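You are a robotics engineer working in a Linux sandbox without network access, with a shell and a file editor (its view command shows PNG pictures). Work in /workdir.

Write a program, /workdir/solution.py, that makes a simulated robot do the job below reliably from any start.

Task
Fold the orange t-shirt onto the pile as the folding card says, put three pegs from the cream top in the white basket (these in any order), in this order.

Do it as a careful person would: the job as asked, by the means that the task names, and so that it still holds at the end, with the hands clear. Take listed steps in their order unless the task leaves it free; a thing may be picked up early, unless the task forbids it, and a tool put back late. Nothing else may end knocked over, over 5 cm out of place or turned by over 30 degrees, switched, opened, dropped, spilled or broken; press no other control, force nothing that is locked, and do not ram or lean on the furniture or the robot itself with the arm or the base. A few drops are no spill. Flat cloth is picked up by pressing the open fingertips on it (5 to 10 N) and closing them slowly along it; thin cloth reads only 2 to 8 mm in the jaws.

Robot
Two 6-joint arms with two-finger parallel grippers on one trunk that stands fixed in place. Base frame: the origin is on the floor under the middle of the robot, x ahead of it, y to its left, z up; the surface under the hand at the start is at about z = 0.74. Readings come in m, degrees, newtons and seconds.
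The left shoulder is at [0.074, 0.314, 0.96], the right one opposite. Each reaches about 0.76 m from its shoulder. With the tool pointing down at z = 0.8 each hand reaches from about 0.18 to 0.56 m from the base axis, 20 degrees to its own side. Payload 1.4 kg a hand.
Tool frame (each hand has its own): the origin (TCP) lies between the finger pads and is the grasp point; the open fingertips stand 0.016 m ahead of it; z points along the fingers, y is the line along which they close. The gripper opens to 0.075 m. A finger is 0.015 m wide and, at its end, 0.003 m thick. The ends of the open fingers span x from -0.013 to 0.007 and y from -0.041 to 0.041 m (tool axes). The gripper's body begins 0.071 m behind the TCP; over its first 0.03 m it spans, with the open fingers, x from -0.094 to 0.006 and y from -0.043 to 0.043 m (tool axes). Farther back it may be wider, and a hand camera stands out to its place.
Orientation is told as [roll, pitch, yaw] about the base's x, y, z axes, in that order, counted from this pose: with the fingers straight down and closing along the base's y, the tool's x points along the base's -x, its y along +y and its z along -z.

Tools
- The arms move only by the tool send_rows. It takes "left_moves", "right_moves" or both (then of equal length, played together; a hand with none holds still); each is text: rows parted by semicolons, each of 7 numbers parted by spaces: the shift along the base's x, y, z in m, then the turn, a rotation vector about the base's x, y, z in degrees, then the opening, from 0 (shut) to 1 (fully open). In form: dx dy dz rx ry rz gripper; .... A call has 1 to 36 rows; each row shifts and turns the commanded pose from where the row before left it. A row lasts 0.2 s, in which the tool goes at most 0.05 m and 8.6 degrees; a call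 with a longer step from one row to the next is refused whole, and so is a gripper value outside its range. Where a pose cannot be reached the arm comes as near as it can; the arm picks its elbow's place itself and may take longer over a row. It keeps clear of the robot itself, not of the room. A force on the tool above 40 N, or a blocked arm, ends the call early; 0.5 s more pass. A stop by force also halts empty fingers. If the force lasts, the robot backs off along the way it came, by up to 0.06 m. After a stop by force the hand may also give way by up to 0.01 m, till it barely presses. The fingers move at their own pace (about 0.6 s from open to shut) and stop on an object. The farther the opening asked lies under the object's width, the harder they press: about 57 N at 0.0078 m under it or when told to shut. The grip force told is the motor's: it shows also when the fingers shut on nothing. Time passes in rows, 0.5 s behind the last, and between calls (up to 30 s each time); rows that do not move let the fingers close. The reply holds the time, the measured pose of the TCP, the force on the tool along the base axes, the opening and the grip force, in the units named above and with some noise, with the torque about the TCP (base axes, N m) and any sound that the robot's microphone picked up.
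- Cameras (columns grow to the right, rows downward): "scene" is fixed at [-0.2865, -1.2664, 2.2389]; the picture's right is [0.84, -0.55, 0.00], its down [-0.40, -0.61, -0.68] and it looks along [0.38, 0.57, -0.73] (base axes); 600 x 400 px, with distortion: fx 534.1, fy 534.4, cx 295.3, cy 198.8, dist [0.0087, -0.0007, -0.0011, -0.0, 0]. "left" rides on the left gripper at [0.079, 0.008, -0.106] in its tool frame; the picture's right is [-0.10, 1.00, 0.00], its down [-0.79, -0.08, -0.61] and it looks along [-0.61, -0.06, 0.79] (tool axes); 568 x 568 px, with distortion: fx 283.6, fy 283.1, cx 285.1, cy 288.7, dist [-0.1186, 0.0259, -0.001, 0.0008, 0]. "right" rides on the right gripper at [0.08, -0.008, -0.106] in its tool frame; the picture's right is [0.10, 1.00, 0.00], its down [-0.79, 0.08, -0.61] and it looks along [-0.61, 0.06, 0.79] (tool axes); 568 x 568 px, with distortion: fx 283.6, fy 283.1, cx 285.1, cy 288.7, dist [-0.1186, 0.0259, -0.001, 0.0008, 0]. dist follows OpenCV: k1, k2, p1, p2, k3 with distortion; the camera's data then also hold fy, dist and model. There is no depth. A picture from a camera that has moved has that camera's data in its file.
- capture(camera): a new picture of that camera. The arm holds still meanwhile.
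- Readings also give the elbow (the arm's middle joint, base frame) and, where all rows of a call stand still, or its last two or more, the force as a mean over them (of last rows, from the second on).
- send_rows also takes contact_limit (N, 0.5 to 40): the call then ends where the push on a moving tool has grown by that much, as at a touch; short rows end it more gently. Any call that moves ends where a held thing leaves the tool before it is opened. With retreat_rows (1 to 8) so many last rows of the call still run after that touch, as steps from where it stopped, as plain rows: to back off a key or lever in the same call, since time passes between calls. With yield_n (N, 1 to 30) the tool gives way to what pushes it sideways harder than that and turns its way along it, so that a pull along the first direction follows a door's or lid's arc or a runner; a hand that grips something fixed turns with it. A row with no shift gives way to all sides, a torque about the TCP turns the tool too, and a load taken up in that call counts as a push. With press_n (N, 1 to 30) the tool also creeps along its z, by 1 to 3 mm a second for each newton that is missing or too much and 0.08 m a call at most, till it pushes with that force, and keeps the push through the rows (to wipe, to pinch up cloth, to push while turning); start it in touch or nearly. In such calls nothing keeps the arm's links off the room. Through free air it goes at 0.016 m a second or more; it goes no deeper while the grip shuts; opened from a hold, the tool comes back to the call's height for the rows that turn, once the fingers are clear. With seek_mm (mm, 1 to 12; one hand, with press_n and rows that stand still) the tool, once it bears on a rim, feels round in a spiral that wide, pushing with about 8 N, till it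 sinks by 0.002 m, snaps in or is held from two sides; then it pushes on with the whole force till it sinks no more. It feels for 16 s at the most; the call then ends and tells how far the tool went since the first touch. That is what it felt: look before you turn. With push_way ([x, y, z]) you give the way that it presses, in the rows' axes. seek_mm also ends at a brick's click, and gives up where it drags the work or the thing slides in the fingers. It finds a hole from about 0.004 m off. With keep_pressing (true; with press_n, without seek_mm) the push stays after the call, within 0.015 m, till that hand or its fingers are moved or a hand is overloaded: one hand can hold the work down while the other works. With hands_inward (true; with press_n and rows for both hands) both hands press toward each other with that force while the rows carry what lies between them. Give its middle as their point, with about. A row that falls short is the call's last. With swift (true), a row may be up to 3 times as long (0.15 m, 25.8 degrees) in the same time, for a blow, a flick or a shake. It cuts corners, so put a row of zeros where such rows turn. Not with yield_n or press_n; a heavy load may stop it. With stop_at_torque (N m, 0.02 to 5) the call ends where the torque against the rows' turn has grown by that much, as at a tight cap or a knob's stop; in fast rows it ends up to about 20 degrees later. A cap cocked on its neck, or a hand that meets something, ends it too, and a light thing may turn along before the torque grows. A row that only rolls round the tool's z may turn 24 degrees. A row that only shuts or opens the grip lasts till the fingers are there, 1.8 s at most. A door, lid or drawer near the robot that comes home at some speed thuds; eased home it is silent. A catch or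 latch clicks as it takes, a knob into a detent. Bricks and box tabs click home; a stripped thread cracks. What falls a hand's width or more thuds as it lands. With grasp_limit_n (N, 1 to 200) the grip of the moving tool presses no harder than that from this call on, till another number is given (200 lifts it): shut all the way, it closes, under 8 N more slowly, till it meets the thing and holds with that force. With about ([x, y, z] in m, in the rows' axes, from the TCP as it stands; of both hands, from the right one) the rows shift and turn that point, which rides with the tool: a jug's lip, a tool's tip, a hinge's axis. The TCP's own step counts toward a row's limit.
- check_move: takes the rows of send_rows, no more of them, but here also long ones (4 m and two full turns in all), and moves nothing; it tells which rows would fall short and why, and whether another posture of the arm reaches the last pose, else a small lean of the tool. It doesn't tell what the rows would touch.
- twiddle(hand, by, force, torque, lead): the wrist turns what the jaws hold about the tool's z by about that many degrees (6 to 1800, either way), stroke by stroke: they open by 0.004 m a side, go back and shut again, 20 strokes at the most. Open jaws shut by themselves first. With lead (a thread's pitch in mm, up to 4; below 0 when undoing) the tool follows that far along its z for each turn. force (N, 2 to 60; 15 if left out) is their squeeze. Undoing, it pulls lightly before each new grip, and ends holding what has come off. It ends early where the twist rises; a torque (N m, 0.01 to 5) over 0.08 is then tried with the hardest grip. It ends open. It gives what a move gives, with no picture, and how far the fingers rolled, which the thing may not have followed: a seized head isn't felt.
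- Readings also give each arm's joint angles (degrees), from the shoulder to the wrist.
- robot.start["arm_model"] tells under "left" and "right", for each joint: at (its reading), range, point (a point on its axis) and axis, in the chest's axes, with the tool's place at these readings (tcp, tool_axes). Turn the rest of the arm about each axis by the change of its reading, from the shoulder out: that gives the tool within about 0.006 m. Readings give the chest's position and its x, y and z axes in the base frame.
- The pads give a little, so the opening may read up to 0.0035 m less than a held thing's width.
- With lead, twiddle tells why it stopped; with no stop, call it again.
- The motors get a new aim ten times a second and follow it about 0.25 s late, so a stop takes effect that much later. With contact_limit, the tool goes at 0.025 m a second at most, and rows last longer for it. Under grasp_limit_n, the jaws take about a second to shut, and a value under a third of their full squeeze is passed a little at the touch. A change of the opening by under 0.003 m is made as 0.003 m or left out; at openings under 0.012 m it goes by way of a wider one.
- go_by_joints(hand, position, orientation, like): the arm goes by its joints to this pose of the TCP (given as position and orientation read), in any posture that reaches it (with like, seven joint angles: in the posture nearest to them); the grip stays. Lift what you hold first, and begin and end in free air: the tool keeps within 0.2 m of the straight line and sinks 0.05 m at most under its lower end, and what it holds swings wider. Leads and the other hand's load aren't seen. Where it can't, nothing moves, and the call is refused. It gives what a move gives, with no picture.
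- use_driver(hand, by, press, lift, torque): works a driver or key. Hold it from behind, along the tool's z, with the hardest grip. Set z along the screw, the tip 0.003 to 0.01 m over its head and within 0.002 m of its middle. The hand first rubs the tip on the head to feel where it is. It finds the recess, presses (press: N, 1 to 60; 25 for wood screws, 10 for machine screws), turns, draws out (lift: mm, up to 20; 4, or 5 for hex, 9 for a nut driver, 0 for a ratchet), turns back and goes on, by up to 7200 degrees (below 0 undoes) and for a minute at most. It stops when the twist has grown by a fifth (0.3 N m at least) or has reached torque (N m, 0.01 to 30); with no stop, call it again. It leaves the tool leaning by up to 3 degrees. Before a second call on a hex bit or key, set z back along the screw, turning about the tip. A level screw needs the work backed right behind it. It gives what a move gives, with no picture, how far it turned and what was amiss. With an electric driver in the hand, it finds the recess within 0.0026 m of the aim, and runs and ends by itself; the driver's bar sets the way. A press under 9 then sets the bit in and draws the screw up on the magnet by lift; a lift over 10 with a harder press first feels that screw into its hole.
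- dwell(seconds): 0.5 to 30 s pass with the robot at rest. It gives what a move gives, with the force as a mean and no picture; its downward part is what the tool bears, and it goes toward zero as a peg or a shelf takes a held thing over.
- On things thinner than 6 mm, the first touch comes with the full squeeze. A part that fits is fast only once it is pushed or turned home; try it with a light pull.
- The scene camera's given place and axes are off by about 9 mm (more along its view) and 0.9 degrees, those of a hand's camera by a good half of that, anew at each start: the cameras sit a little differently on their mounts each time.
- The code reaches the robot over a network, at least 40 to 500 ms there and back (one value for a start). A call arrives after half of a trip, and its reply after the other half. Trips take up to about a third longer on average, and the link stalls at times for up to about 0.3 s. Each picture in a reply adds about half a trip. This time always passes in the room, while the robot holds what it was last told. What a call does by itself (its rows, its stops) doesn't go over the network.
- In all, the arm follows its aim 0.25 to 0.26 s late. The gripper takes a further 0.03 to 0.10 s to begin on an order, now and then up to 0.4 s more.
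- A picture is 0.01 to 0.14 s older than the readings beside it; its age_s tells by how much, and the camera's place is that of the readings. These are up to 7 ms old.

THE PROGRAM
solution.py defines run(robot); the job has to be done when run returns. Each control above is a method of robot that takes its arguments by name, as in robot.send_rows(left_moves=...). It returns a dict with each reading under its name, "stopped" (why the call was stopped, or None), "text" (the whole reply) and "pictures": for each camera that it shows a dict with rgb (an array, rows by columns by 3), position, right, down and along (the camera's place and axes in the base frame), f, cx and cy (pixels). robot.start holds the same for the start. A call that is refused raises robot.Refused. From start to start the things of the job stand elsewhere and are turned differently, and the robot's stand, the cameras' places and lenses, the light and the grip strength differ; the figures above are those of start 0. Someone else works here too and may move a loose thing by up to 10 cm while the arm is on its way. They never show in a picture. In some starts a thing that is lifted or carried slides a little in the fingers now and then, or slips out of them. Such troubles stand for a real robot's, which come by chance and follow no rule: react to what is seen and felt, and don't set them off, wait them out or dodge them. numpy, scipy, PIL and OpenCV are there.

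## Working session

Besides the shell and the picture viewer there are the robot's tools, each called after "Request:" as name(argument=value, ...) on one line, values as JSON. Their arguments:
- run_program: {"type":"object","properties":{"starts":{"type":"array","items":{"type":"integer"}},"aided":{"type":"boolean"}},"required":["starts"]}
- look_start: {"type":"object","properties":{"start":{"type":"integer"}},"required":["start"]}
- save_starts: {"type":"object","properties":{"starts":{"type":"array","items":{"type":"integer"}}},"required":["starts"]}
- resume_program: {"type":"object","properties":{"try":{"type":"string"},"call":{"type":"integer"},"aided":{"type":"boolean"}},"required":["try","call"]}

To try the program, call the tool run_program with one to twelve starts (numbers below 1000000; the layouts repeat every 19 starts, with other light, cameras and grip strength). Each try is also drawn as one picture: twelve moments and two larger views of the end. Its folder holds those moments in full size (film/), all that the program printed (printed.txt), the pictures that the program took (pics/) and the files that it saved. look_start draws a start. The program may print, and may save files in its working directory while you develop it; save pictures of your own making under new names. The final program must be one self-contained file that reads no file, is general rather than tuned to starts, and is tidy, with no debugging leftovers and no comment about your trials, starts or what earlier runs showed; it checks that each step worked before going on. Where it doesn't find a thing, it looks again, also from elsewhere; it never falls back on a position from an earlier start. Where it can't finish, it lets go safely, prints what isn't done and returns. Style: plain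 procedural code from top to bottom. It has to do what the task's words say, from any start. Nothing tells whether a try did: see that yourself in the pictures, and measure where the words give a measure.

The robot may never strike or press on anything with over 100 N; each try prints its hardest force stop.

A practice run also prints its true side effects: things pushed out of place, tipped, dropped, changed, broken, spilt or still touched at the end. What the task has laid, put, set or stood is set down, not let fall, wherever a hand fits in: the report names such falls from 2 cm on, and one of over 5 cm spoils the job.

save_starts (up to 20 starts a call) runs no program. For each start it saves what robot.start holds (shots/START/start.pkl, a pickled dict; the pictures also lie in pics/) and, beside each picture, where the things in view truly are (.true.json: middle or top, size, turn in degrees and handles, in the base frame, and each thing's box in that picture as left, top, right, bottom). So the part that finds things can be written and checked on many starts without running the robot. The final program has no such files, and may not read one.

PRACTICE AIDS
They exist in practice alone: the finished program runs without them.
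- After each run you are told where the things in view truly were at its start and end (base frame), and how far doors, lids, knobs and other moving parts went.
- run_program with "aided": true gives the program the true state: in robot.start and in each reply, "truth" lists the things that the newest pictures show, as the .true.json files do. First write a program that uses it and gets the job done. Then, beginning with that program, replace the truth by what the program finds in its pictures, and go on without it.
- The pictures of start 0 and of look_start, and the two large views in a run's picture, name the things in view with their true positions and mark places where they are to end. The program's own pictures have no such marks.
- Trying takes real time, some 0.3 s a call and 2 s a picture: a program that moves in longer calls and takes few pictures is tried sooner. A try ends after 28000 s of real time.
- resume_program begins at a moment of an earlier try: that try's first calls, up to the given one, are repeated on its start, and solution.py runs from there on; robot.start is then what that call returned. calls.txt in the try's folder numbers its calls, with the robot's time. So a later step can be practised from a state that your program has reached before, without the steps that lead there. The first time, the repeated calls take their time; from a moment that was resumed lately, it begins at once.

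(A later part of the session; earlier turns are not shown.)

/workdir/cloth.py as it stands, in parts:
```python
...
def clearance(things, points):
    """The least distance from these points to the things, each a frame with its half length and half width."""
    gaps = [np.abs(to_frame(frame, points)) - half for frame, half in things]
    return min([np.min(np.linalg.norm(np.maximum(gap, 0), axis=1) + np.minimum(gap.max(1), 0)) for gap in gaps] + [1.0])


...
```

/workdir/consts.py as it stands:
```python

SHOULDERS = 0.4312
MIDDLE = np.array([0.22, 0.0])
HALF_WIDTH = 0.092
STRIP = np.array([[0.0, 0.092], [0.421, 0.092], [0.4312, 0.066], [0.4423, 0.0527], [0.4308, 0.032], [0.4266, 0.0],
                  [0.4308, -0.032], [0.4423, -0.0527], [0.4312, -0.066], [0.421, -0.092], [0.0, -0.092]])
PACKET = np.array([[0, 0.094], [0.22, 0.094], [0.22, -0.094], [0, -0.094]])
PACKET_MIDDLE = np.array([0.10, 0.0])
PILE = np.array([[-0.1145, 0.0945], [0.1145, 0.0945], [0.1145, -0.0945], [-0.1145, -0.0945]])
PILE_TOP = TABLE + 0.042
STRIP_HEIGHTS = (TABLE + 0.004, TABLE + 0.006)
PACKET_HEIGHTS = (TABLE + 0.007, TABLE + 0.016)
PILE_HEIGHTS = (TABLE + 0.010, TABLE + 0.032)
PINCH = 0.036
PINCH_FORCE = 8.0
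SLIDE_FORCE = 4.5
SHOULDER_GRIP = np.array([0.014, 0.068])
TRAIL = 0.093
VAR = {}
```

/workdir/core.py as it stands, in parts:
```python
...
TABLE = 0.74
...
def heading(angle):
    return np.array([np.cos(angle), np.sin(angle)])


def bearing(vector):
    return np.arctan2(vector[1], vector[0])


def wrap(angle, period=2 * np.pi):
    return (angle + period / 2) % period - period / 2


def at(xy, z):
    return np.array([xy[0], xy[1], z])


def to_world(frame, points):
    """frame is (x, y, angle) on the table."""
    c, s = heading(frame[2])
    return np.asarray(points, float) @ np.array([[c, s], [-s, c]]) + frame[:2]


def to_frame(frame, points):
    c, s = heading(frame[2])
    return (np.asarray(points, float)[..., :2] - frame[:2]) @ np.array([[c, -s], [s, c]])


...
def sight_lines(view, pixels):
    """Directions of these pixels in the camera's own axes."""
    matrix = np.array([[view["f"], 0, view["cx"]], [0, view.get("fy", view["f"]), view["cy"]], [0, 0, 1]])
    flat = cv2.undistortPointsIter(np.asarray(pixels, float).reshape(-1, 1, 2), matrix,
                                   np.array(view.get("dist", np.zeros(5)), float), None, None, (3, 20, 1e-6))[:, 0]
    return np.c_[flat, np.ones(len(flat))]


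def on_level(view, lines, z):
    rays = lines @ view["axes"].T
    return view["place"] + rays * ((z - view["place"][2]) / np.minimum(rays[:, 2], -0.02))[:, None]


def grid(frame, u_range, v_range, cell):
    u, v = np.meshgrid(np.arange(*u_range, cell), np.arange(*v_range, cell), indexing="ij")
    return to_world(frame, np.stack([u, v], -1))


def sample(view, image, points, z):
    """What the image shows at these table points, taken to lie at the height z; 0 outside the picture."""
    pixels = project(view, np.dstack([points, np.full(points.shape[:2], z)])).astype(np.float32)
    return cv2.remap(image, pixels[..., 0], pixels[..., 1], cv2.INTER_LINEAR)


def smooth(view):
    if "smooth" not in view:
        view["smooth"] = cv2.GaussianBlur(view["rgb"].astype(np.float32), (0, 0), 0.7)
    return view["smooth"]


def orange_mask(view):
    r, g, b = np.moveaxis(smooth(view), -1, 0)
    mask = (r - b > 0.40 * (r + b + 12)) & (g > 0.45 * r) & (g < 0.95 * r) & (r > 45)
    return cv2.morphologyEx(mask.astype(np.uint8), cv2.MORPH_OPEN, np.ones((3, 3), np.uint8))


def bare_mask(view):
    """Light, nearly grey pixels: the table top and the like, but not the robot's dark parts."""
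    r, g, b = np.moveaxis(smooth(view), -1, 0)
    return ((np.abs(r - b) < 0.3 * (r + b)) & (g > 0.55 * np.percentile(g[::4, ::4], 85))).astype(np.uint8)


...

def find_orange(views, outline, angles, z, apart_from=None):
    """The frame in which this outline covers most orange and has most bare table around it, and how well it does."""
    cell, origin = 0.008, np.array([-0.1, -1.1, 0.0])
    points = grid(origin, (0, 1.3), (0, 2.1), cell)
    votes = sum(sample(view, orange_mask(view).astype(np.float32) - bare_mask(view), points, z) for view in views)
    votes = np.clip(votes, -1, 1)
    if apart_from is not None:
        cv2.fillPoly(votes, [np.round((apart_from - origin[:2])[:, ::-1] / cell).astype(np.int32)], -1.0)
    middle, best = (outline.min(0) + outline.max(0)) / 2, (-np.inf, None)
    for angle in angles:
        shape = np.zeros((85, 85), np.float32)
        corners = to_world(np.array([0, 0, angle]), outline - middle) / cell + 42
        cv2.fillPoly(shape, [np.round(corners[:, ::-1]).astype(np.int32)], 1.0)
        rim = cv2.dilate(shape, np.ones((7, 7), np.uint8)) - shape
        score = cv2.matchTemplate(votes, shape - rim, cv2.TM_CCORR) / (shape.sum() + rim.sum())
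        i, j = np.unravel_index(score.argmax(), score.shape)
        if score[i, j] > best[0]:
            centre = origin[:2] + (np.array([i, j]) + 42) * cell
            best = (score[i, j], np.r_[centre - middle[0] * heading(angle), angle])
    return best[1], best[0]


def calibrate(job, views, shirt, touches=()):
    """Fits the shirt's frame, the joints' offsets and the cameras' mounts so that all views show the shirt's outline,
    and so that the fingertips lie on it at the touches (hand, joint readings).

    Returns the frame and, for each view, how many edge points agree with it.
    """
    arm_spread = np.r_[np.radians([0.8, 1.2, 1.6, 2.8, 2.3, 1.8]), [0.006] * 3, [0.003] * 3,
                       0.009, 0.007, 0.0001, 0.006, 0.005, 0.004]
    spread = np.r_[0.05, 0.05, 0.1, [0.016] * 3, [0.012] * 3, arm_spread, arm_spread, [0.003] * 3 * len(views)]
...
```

```bash
cd /workdir && for s in 27 40; do grep -A6 "#31 send" runs/018_start$s/say.txt | cut -c1-220; done; python3 - <<'E'
import pickle
L=pickle.load(open('/workdir/runs/018_start40/log.pkl','rb'))
print(L[31][2]['text'])
for s in (38,60,36,33):
    L=pickle.load(open(f'/workdir/runs/018_start{s}/log.pkl','rb'))
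    D={}
    for a,b,c in L:
        for t in c.get('truth',[]):
            if t['name'] not in('orange t-shirt',): D[(t['name'],str([round(x,1) for x in (t.get('centre') or t.get('top'))[:2]]),'centre' in t)]=t
    if s==60:
        for t in D.values(): print(t)
E
cat lay.py | head -20
```

```text
  #31 send_rows ['grasp_limit_n'] t=40.8 wall=206 stop=None | l [0.3116, 0.2196, 0.7589] F[-1.2, -0.1, 10.8] w0.0028 55.1 | r [0.2288, -0.0976, 0.7613] F[-0.5, -1.7, 11.0] w0.0036 7.8
pinched [0.0028, 0.0036] l [ 4.9 -1.5 -0.7] rot [-0.7 -0.2  0.3] r [4.  0.4 0.3] rot [-0.2 -1.   0.2]
  #32 send_rows [] t=44.5 wall=242 stop=None | l [0.3888, 0.2193, 0.7687] F[0.7, -0.7, 2.9] w0.0028 55.4 | r [0.4588, -0.0901, 0.7856] F[0.7, 0.7, 1.5] w0.0036 7.2
end l [ 4.3 -2.4  3. ] rot [-0.4  0.2  0.4] r [2.8 5.6 4.5] rot [-0.1  0.5 -0.3]
  #33 send_rows [] t=46.7 wall=275 stop=None | l [0.4275, 0.223, 0.8019] F[-0.6, -0.7, -2.0] w0.0227 0.0 | r [0.4955, -0.0914, 0.816] F[0.4, 0.4, -2.4] w0.0227 0.0
  #34 send_rows [] t=50.3 wall=281 stop=None | l [0.4219, 0.1518, 0.9758] F[-5.5, 2.5, -1.5] w0.0748 0.0 | r [0.421, -0.1136, 0.9705] F[1.4, 0.1, -1.7] w0.0745 0.0
NEAR [0.09   0.1025]
  #31 send_rows ['grasp_limit_n'] t=38.4 wall=190 stop=None | l [0.2338, -0.1653, 0.7634] F[-1.9, 2.8, 11.6] w0.0043 9.4 | r [0.3085, -0.4974, 0.7577] F[-0.2, 0.1, 12.0] w0.006 5.3
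pinched [0.0043, 0.006] l [ 4.1 -1.3  0.2] rot [-0.4 -0.6  0.6] r [ 6.2 -1.8  0.7] rot [-1.2  0.2  0.1]
  #32 send_rows [] t=42.1 wall=228 stop=None | l [0.4524, -0.1686, 0.7796] F[-0.2, 0.3, 1.4] w0.0041 9.0 | r [0.3848, -0.4986, 0.7671] F[-0.7, 0.2, 3.1] w0.0031 50.9
end l [-1.4  1.3 -2.1] rot [ 0.8 -0.2  0.2] r [ 3.5 -1.2  3.9] rot [-0.8  0.4  0.4]
  #33 send_rows [] t=44.1 wall=253 stop=None | l [0.4917, -0.1615, 0.7958] F[3.1, -4.8, -3.1] w0.0221 0.0 | r [0.4228, -0.4979, 0.7955] F[-0.8, -0.3, -2.4] w0.0221 0.1
  #34 send_rows [] t=47.9 wall=262 stop=None | l [0.414, -0.1444, 0.9677] F[2.1, -3.6, -0.3] w0.0749 0.0 | r [0.4261, -0.4218, 0.9715] F[0.5, -0.5, -1.1] w0.0746 0.1
NEAR [0.0914 0.0874]
t: 38.4
left_position: [0.2338, -0.1653, 0.7634]
left_orientation: [1.1, -9.7, -90.0]
left_force: [-1.9, 2.8, 11.6]
left_mean force: [-1.79, 2.79, 11.23]
left_moment: [0.0, -0.08, 0.04]
left_width: 0.0043
left_gripper_force: 9.4
left_joint angles: [70.5, 63.3, 0.0, 56.8, 50.4, 87.8, -19.2]
left_elbow: [0.1459, 0.0591, 1.0789]
right_position: [0.3085, -0.4974, 0.7577]
right_orientation: [2.1, 0.9, -91.7]
right_force: [-0.2, 0.1, 12.0]
right_mean force: [0.45, 0.92, 11.79]
right_moment: [-0.06, -0.08, 0.03]
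right_width: 0.006
right_gripper_force: 5.3
right_joint angles: [-45.3, 33.9, 0.0, 116.1, 29.1, 87.9, 46.4]
right_elbow: [0.1779, -0.4189, 1.1791]
left joints allow a turn about the tool's z of: [10.0, -30.0]
right joints allow a turn about the tool's z of: [70.0, -170.0]
chest position: [-0.0001, 0.0001, 0.9601]
chest axes: [[1.0, 0.0, 0.0002], [0.0, 1.0, -0.0003], [-0.0002, 0.0003, 1.0]]
{'name': 'peg', 'centre': [0.536, -0.614, 0.746], 'size': [0.072, 0.017, 0.012], 'yaw': 54.0, 'tilt': 0, 'foot_top_z': [0.74, 0.752]}
{'name': 'white basket', 'top': [0.445, 0.425, 0.744], 'size': [0.18, 0.2], 'yaw': -81.0}
{'name': 'peg', 'centre': [0.255, 0.39, 0.746], 'size': [0.072, 0.017, 0.012], 'yaw': 168.0, 'tilt': 0, 'foot_top_z': [0.74, 0.752]}
{'name': 'peg', 'centre': [0.411, 0.652, 0.746], 'size': [0.072, 0.017, 0.012], 'yaw': -37.0, 'tilt': 0, 'foot_top_z': [0.74, 0.752]}
{'name': 'folded orange t-shirt', 'centre': [0.377, -0.388, 0.75], 'size': [0.189, 0.229, 0.021], 'yaw': -82.0, 'tilt': 0, 'foot_top_z': [0.738, 0.762]}
{'name': 'blue scrap tray', 'centre': [0.28, -0.61, 0.751], 'size': [0.12, 0.11, 0.022], 'yaw': -90.0, 'tilt': 0, 'foot_top_z': [0.74, 0.762]}
{'name': 'white basket', 'centre': [0.445, 0.425, 0.765], 'size': [0.195, 0.215, 0.05], 'yaw': -81.0, 'tilt': 0, 'foot_top_z': [0.74, 0.79]}
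{'name': 'new wheel', 'centre': [0.265, -0.745, 0.75], 'size': [0.07, 0.07, 0.02], 'yaw': -90.0, 'tilt': 0, 'foot_top_z': [0.74, 0.76]}
{'name': 'folding card', 'centre': [0.725, -0.421, 0.881], 'size': [0.26, 0.203, 0.283], 'yaw': -103.0, 'tilt': 0, 'foot_top_z': [0.74, 1.023]}
{'name': 'gumball machine leaflet', 'centre': [0.678, -0.815, 0.873], 'size': [0.42, 0.193, 0.265], 'yaw': -90.0, 'tilt': 0, 'foot_top_z': [0.74, 1.005]}
import json,glob,pickle
from core import *
def things(n):
    D={}
    for f in glob.glob(f'shots/{n}/pics/*.true.json'):
        d=json.load(open(f))
        for t in (d if isinstance(d,list) else d.get('things',d)):
            if 'centre' in t: D[(t['name'],tuple(np.round(t['centre'],2)))]=t
    return list(D.values())
def tframe(T):
    c = np.array(T['own_corners'])[:, :2]; o = (c[0] + c[1]) / 2; u = (c[2] + c[3]) / 2 - o
    v = (c[0] - c[1]) + (c[3] - c[2]); u2 = np.array([v[1], -v[0]]); u = u2 * np.sign(u2 @ u)
    return np.r_[o, bearing(u)]
if __name__=='__main__':
    tiles=[];S=240
    P=lambda p:np.round(np.stack([(0.7-np.array(p)[...,1])*S,(0.95-np.array(p)[...,0])*S],-1)).astype(np.int32)
    for n in range(19):
        im=np.full((int(0.95*S),int(1.65*S),3),255,np.uint8)
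        for x in np.arange(0,1,.1): cv2.line(im,P([x,.7]),P([x,-1]),(225,225,225))
        for y in np.arange(-.9,.7,.1): cv2.line(im,P([0,y]),P([1,y]),(225,225,225) if abs(y)>.01 else (150,150,150))
```

```bash
cd /workdir && cp core.py old/core_018.py && for f in cloth fold half xfer exp consts dev; do cp $f.py old/${f}_018.py; done && python3 - <<'E'
s=open('core.py').read()
old=s[s.index('def find_orange('):s.index('def calibrate(')]
new='''def orange_votes(view):
    return orange_mask(view).astype(np.float32) - bare_mask(view)


def find_shape(views, votes_in, outline, angles, z, apart_from=None):
    """The frame in which this outline has most votes for it inside and most against it around, and its score up to 1."""
    cell, origin = 0.008, np.array([-0.2, -1.3, 0.0])
    points = grid(origin, (0, 1.5), (0, 2.4), cell)
    votes = np.clip(sum(sample(view, votes_in(view), points, z) for view in views), -1, 1)
    if apart_from is not None:
        cv2.fillPoly(votes, [np.round((apart_from - origin[:2])[:, ::-1] / cell).astype(np.int32)], -1.0)
    middle, best = (outline.min(0) + outline.max(0)) / 2, (-np.inf, None)
    for angle in np.radians(angles):
        shape = np.zeros((85, 85), np.float32)
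        corners = to_world(np.array([0, 0, angle]), outline - middle) / cell + 42
        cv2.fillPoly(shape, [np.round(corners[:, ::-1]).astype(np.int32)], 1.0)
        rim = cv2.dilate(shape, np.ones((7, 7), np.uint8)) - shape
        score = cv2.matchTemplate(votes, shape - rim, cv2.TM_CCORR) / (shape.sum() + rim.sum())
        i, j = np.unravel_index(score.argmax(), score.shape)
        if score[i, j] > best[0]:
            centre = origin[:2] + (np.array([i, j]) + 42) * cell
            best = (score[i, j], np.r_[centre - middle[0] * heading(angle), angle])
    return best[1], best[0]


'''
s=s.replace(old,new)
open('core.py','w').write(s)
E
cat > see.py <<'E'


# ---------------------------------------------------------------- finding the basket and the pegs

def tint(view):
    """How much bluer each pixel is than the cream table top."""
    if "tint" not in view:
        r, g, b = np.moveaxis(np.log(smooth(view) + 4), -1, 0)
        blue = b - (r + g) / 2
        view["tint"] = blue - np.percentile(blue[bare_mask(view) > 0], 30)
    return view["tint"]


def white_votes(view):
    bare = cv2.erode(bare_mask(view), np.ones((7, 7), np.uint8))
    return np.clip((cv2.GaussianBlur(tint(view), (0, 0), 1.5) - 0.055) / 0.03, -1, 1) * bare - orange_mask(view)


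def blue_things(view, z=TABLE):
    """Each blue thing that the picture shows on this level: its frame, its half length and half width."""
    count, labels, stats, _ = cv2.connectedComponentsWithStats(
        cv2.morphologyEx((tint(view) > 0.55).astype(np.uint8), cv2.MORPH_CLOSE, np.ones((5, 5), np.uint8)))
    things = []
    for label, (left, top, width, height, area) in enumerate(stats[1:], 1):
        if area < 40 or min(left, top) < 2 or left + width > labels.shape[1] - 2 or top + height > labels.shape[0] - 2:
            continue
        points = on_level(view, sight_lines(view, np.argwhere(labels == label)[:, ::-1]), z + 0.007)[:, :2]
        frame = np.r_[points.mean(0), bearing(np.linalg.eigh(np.cov(points.T))[1][:, 1])]
        low, high = np.percentile(to_frame(frame, points), [0.5, 99.5], axis=0)
        if np.linalg.norm(at(frame, z) - view["place"]) < 0.7:
            things.append((np.r_[to_world(frame, (low + high) / 2), frame[2]], (high - low) / 2))
    return things


def find_pegs(views):
    """The pegs' frames, best seen first, and the other blue things."""
    things = [thing for view in views for thing in blue_things(view)]
    others = [(frame, half) for frame, half in things if 0.03 < half[1] and half[0] < 0.12]
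    pegs = []
    for frame, half in sorted(things, key=lambda thing: abs(thing[1][0] - PEG[0]) + abs(thing[1][1] - PEG[1])):
        known = others + [(peg, PEG) for peg in pegs]
        if 0.018 < half[0] < 0.052 and half[1] < 0.022 and clearance(known, frame[None, :2]) > 0.01:
            pegs.append(frame)
    return pegs, others
E
cat >> consts.py <<'E'
BASKET = np.array([[-0.0975, 0.1075], [0.0975, 0.1075], [0.0975, -0.1075], [-0.0975, -0.1075]])
BASKET_FLOOR = TABLE + 0.004
BASKET_RIM = TABLE + 0.05
PEG = np.array([0.036, 0.0085])
E
cat > b2.py <<'E'
import sys,pickle,glob,time
exec(''.join(open(f).read() for f in ('core.py','consts.py','cloth.py','see.py')))
np.set_printoptions(precision=3,suppress=True,linewidth=200)
from lay import tframe
for run in sys.argv[1:]:
    S=pickle.load(open(run+'/shots.pkl','rb')); L=pickle.load(open(run+'/log.pkl','rb')); n,job,_=pickle.load(open(run+'/mark_survey.pkl','rb'))
    TT=[t for _,_,r in L[:n] for t in r.get('truth',[]) if 'centre' in t]
    mine=lambda t:np.r_[to_world(job["first"], to_frame(job["true0"], np.array(t["centre"][:2]))), wrap(np.radians(t["yaw"]) + wrap(job["first"][2] - job["true0"][2]))]
    B=mine([t for t in TT if t['name']=='white basket'][0]); P={tuple(t['centre']):mine(t) for t in TT if t['name']=='peg'}
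    V=[v for t,v in S if t in('around','opening')]
    print(run)
    for name,W in [('all',V),('around',[v for t,v in S if t=='around'])]+[(t+v['name'][0],[v]) for t,v in S if t in('around','opening') and v['name']=='left']:
        t0=time.time(); f,sc=find_shape(W,white_votes,BASKET,range(0,180,5),BASKET_RIM); f2,sc2=find_shape(W,white_votes,BASKET,range(0,180,15),BASKET_RIM,to_world(B,BASKET*1.3))
        print('  ',name,((f-B)[:2]*1000).round(),np.degrees(wrap(f[2]-B[2],np.pi)).round(),round(float(sc),2),'second',f2,round(float(sc2),2))
    pegs,oth=find_pegs(V)
    for p in pegs:
        q=min(P.values(),key=lambda q:np.linalg.norm((q-p)[:2])); print('   peg',p,((p-q)[:2]*1000).round(),np.degrees(wrap(p[2]-q[2],np.pi)).round())
    print('   others',[(f,h) for f,h in oth][:2],len(P))
    print('   sizes',[h for v in V for f,h in blue_things(v) if h[1]<.03])
E
python3 b2.py runs/018_start*
```

```text
runs/018_start27
   all [-6. -3.] -2.0 0.82 second [ 0.64  -0.356  0.262] 0.57
   around [-6.  5.] 3.0 0.75 second [ 0.64  -0.356  0.262] 0.49
   aroundl [-6. -3.] 3.0 0.64 second [ 0.592 -0.284  2.88 ] 0.18
   aroundl [-6.  5.] -2.0 0.62 second [0.824 0.644 2.356] 0.16
   openingl [-14.  -3.] -2.0 0.58 second [ 0.616 -0.3    0.   ] 0.39
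   openingl [2. 5.] -2.0 0.49 second [ 0.88  -0.62   0.785] 0.34
   peg [0.415 0.582 2.403] [-6.  4.] -1.0
   peg [0.248 0.383 2.59 ] [-2. -2.] -0.0
   peg [ 0.433 -0.623 -2.372] [14.  4.] 1.0
   others [(array([ 0.266, -0.618,  1.511]), array([0.064, 0.056])), (array([ 0.267, -0.618,  1.541]), array([0.063, 0.056]))] 3
   sizes [array([0.032, 0.008]), array([0.033, 0.01 ]), array([0.033, 0.01 ]), array([0.034, 0.009]), array([0.034, 0.009]), array([0.034, 0.009]), array([0.034, 0.011]), array([0.013, 0.004]), array([0.033, 0.01 ])]
runs/018_start33
   all [-4. -5.] -2.0 0.83 second [ 0.76 -0.58  0.  ] 0.57
   around [4. 3.] -2.0 0.81 second [ 0.736 -0.956  1.571] 0.4
   aroundl [-4. -5.] 3.0 0.69 second [0.68  0.46  2.356] 0.18
   aroundl [4. 3.] -2.0 0.66 second [0.768 0.116 0.785] 0.17
   openingl [ 180. -821.] -57.0 0.46 second [ 0.736 -0.556  0.   ] 0.46
   openingl [ 292. -957.] -12.0 0.48 second [ 0.848 -0.692  0.785] 0.48
   peg [0.347 0.159 1.63 ] [ 1. -3.] -1.0
   peg [ 0.344 -0.544  1.237] [-1.  6.] 1.0
   peg [ 0.365  0.276 -2.778] [ 7. -4.] -1.0
   others [(array([ 0.381, -0.81 ,  1.711]), array([0.066, 0.059]))] 3
   sizes [array([0.033, 0.007]), array([0.033, 0.008]), array([0.032, 0.026]), array([0.033, 0.008]), array([0.034, 0.008]), array([0.032, 0.007]), array([0.033, 0.008]), array([0.034, 0.009]), array([0.035, 0.01 ]), array([0.035, 0.011]), array([0.036, 0.008])]
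runs/018_start36
   all [-6. -8.] -1.0 0.83 second [ 0.704 -0.524  0.785] 0.57
   around [-6. -8.] -1.0 0.78 second [ 0.712 -0.516  0.262] 0.48
   aroundl [-6. -8.] -1.0 0.7 second [0.664 0.076 0.785] 0.16
   aroundl [2. 0.] -1.0 0.65 second [0.848 0.628 2.356] 0.19
   openingl [-22.  24.] -1.0 0.4 second [0.624 0.66  2.356] 0.15
   openingl [ 234. -792.] -61.0 0.5 second [ 0.72  -0.532  0.785] 0.5
   peg [0.302 0.261 1.842] [ 1. -3.] -1.0
   peg [ 0.27  -0.511  2.473] [1. 4.] 0.0
   peg [ 0.459  0.472 -3.119] [ 2. -2.] -0.0
   peg [ 0.186 -0.778  1.459] [ -83. -264.] -58.0
   others [(array([ 0.31 , -0.76 ,  1.597]), array([0.064, 0.057]))] 3
   sizes [array([0.033, 0.008]), array([0.027, 0.007]), array([0.032, 0.02 ]), array([0.033, 0.008]), array([0.033, 0.007]), array([0.031, 0.008]), array([0.026, 0.006]), array([0.033, 0.007])]
runs/018_start38
   all [ 1. -5.] -2.0 0.74 second [ 0.704 -0.492  0.   ] 0.55
   around [ 9. 11.] -7.0 0.63 second [ 0.704 -0.492  0.   ] 0.56
   aroundl [ 1. 11.] -2.0 0.6 second [0.624 0.124 0.785] 0.17
   aroundl [ 9. 19.] -2.0 0.54 second [0.8   0.668 2.356] 0.14
   openingl [-7. -5.] 3.0 0.53 second [ 0.68  -0.404  0.   ] 0.23
   openingl [ 401. -933.] -42.0 0.41 second [ 0.808 -0.628  0.785] 0.41
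   peg [ 0.32   0.471 -2.558] [ 5. -4.] -1.0
   peg [ 0.231 -0.557  1.818] [-1.  1.] 0.0
   peg [0.417 0.454 3.111] [ 3. -6.] 0.0
   others [(array([ 0.299, -0.711,  1.64 ]), array([0.065, 0.057]))] 3
   sizes [array([0.031, 0.007]), array([0.032, 0.007]), array([0.034, 0.008]), array([0.033, 0.008]), array([0.034, 0.008]), array([0.033, 0.009]), array([0.034, 0.008])]
runs/018_start40
   all [-16.  11.] -13.0 0.57 second [ 0.688 -0.716  0.   ] 0.55
   around [-16.  11.] -13.0 0.58 second [ 0.92  -0.868  0.   ] 0.36
   aroundl [-32.   3.] 2.0 0.43 second [0.64  0.364 2.094] 0.13
   aroundl [-40.  27.] 87.0 0.3 second [0.808 0.444 2.356] 0.13
   openingl [ -72. -661.] -83.0 0.3 second [ 0.648 -0.628  0.   ] 0.3
   openingl [  72. -909.] -38.0 0.43 second [ 0.68  -0.732  0.   ] 0.42
   peg [ 0.32   0.087 -2.375] [ 0. -4.] 0.0
   peg [ 0.264 -0.64   2.786] [-1.  4.] -0.0
   peg [ 0.449  0.266 -2.408] [10. -3.] -1.0
   others [(array([ 0.276, -0.92 ,  1.597]), array([0.064, 0.056]))] 3
   sizes [array([0.031, 0.008]), array([0.013, 0.006]), array([0.033, 0.008]), array([0.032, 0.008]), array([0.031, 0.007]), array([0.031, 0.007]), array([0.029, 0.006]), array([0.035, 0.008])]
runs/018_start60
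   all [-5. -2.] 2.0 0.84 second [ 0.68 -0.38  0.  ] 0.56
   around [-5. -2.] 2.0 0.78 second [ 0.696 -0.372  1.571] 0.6
   aroundl [-13.  -2.] 2.0 0.61 second [0.696 0.58  2.356] 0.17
   aroundl [-5. -2.] 2.0 0.68 second [0.856 0.66  2.094] 0.15
   openingl [-13. -10.] -3.0 0.66 second [ 0.664 -0.324  2.88 ] 0.34
   openingl [  3. -26.] -3.0 0.47 second [ 0.68  -0.324  2.88 ] 0.34
   peg [0.262 0.388 2.92 ] [-1. -2.] 0.0
   peg [0.419 0.652 2.473] [-3.  2.] -1.0
   peg [ 0.541 -0.612  0.953] [11.  6.] 1.0
   peg [ 0.165 -0.676  1.471] [-365.  -58.] 31.0
   others [(array([ 0.285, -0.61 ,  1.561]), array([0.063, 0.056])), (array([ 0.287, -0.61 ,  1.625]), array([0.062, 0.056]))] 3
   sizes [array([0.033, 0.008]), array([0.033, 0.011]), array([0.033, 0.011]), array([0.035, 0.01 ]), array([0.034, 0.01 ]), array([0.034, 0.009]), array([0.029, 0.019])]
```

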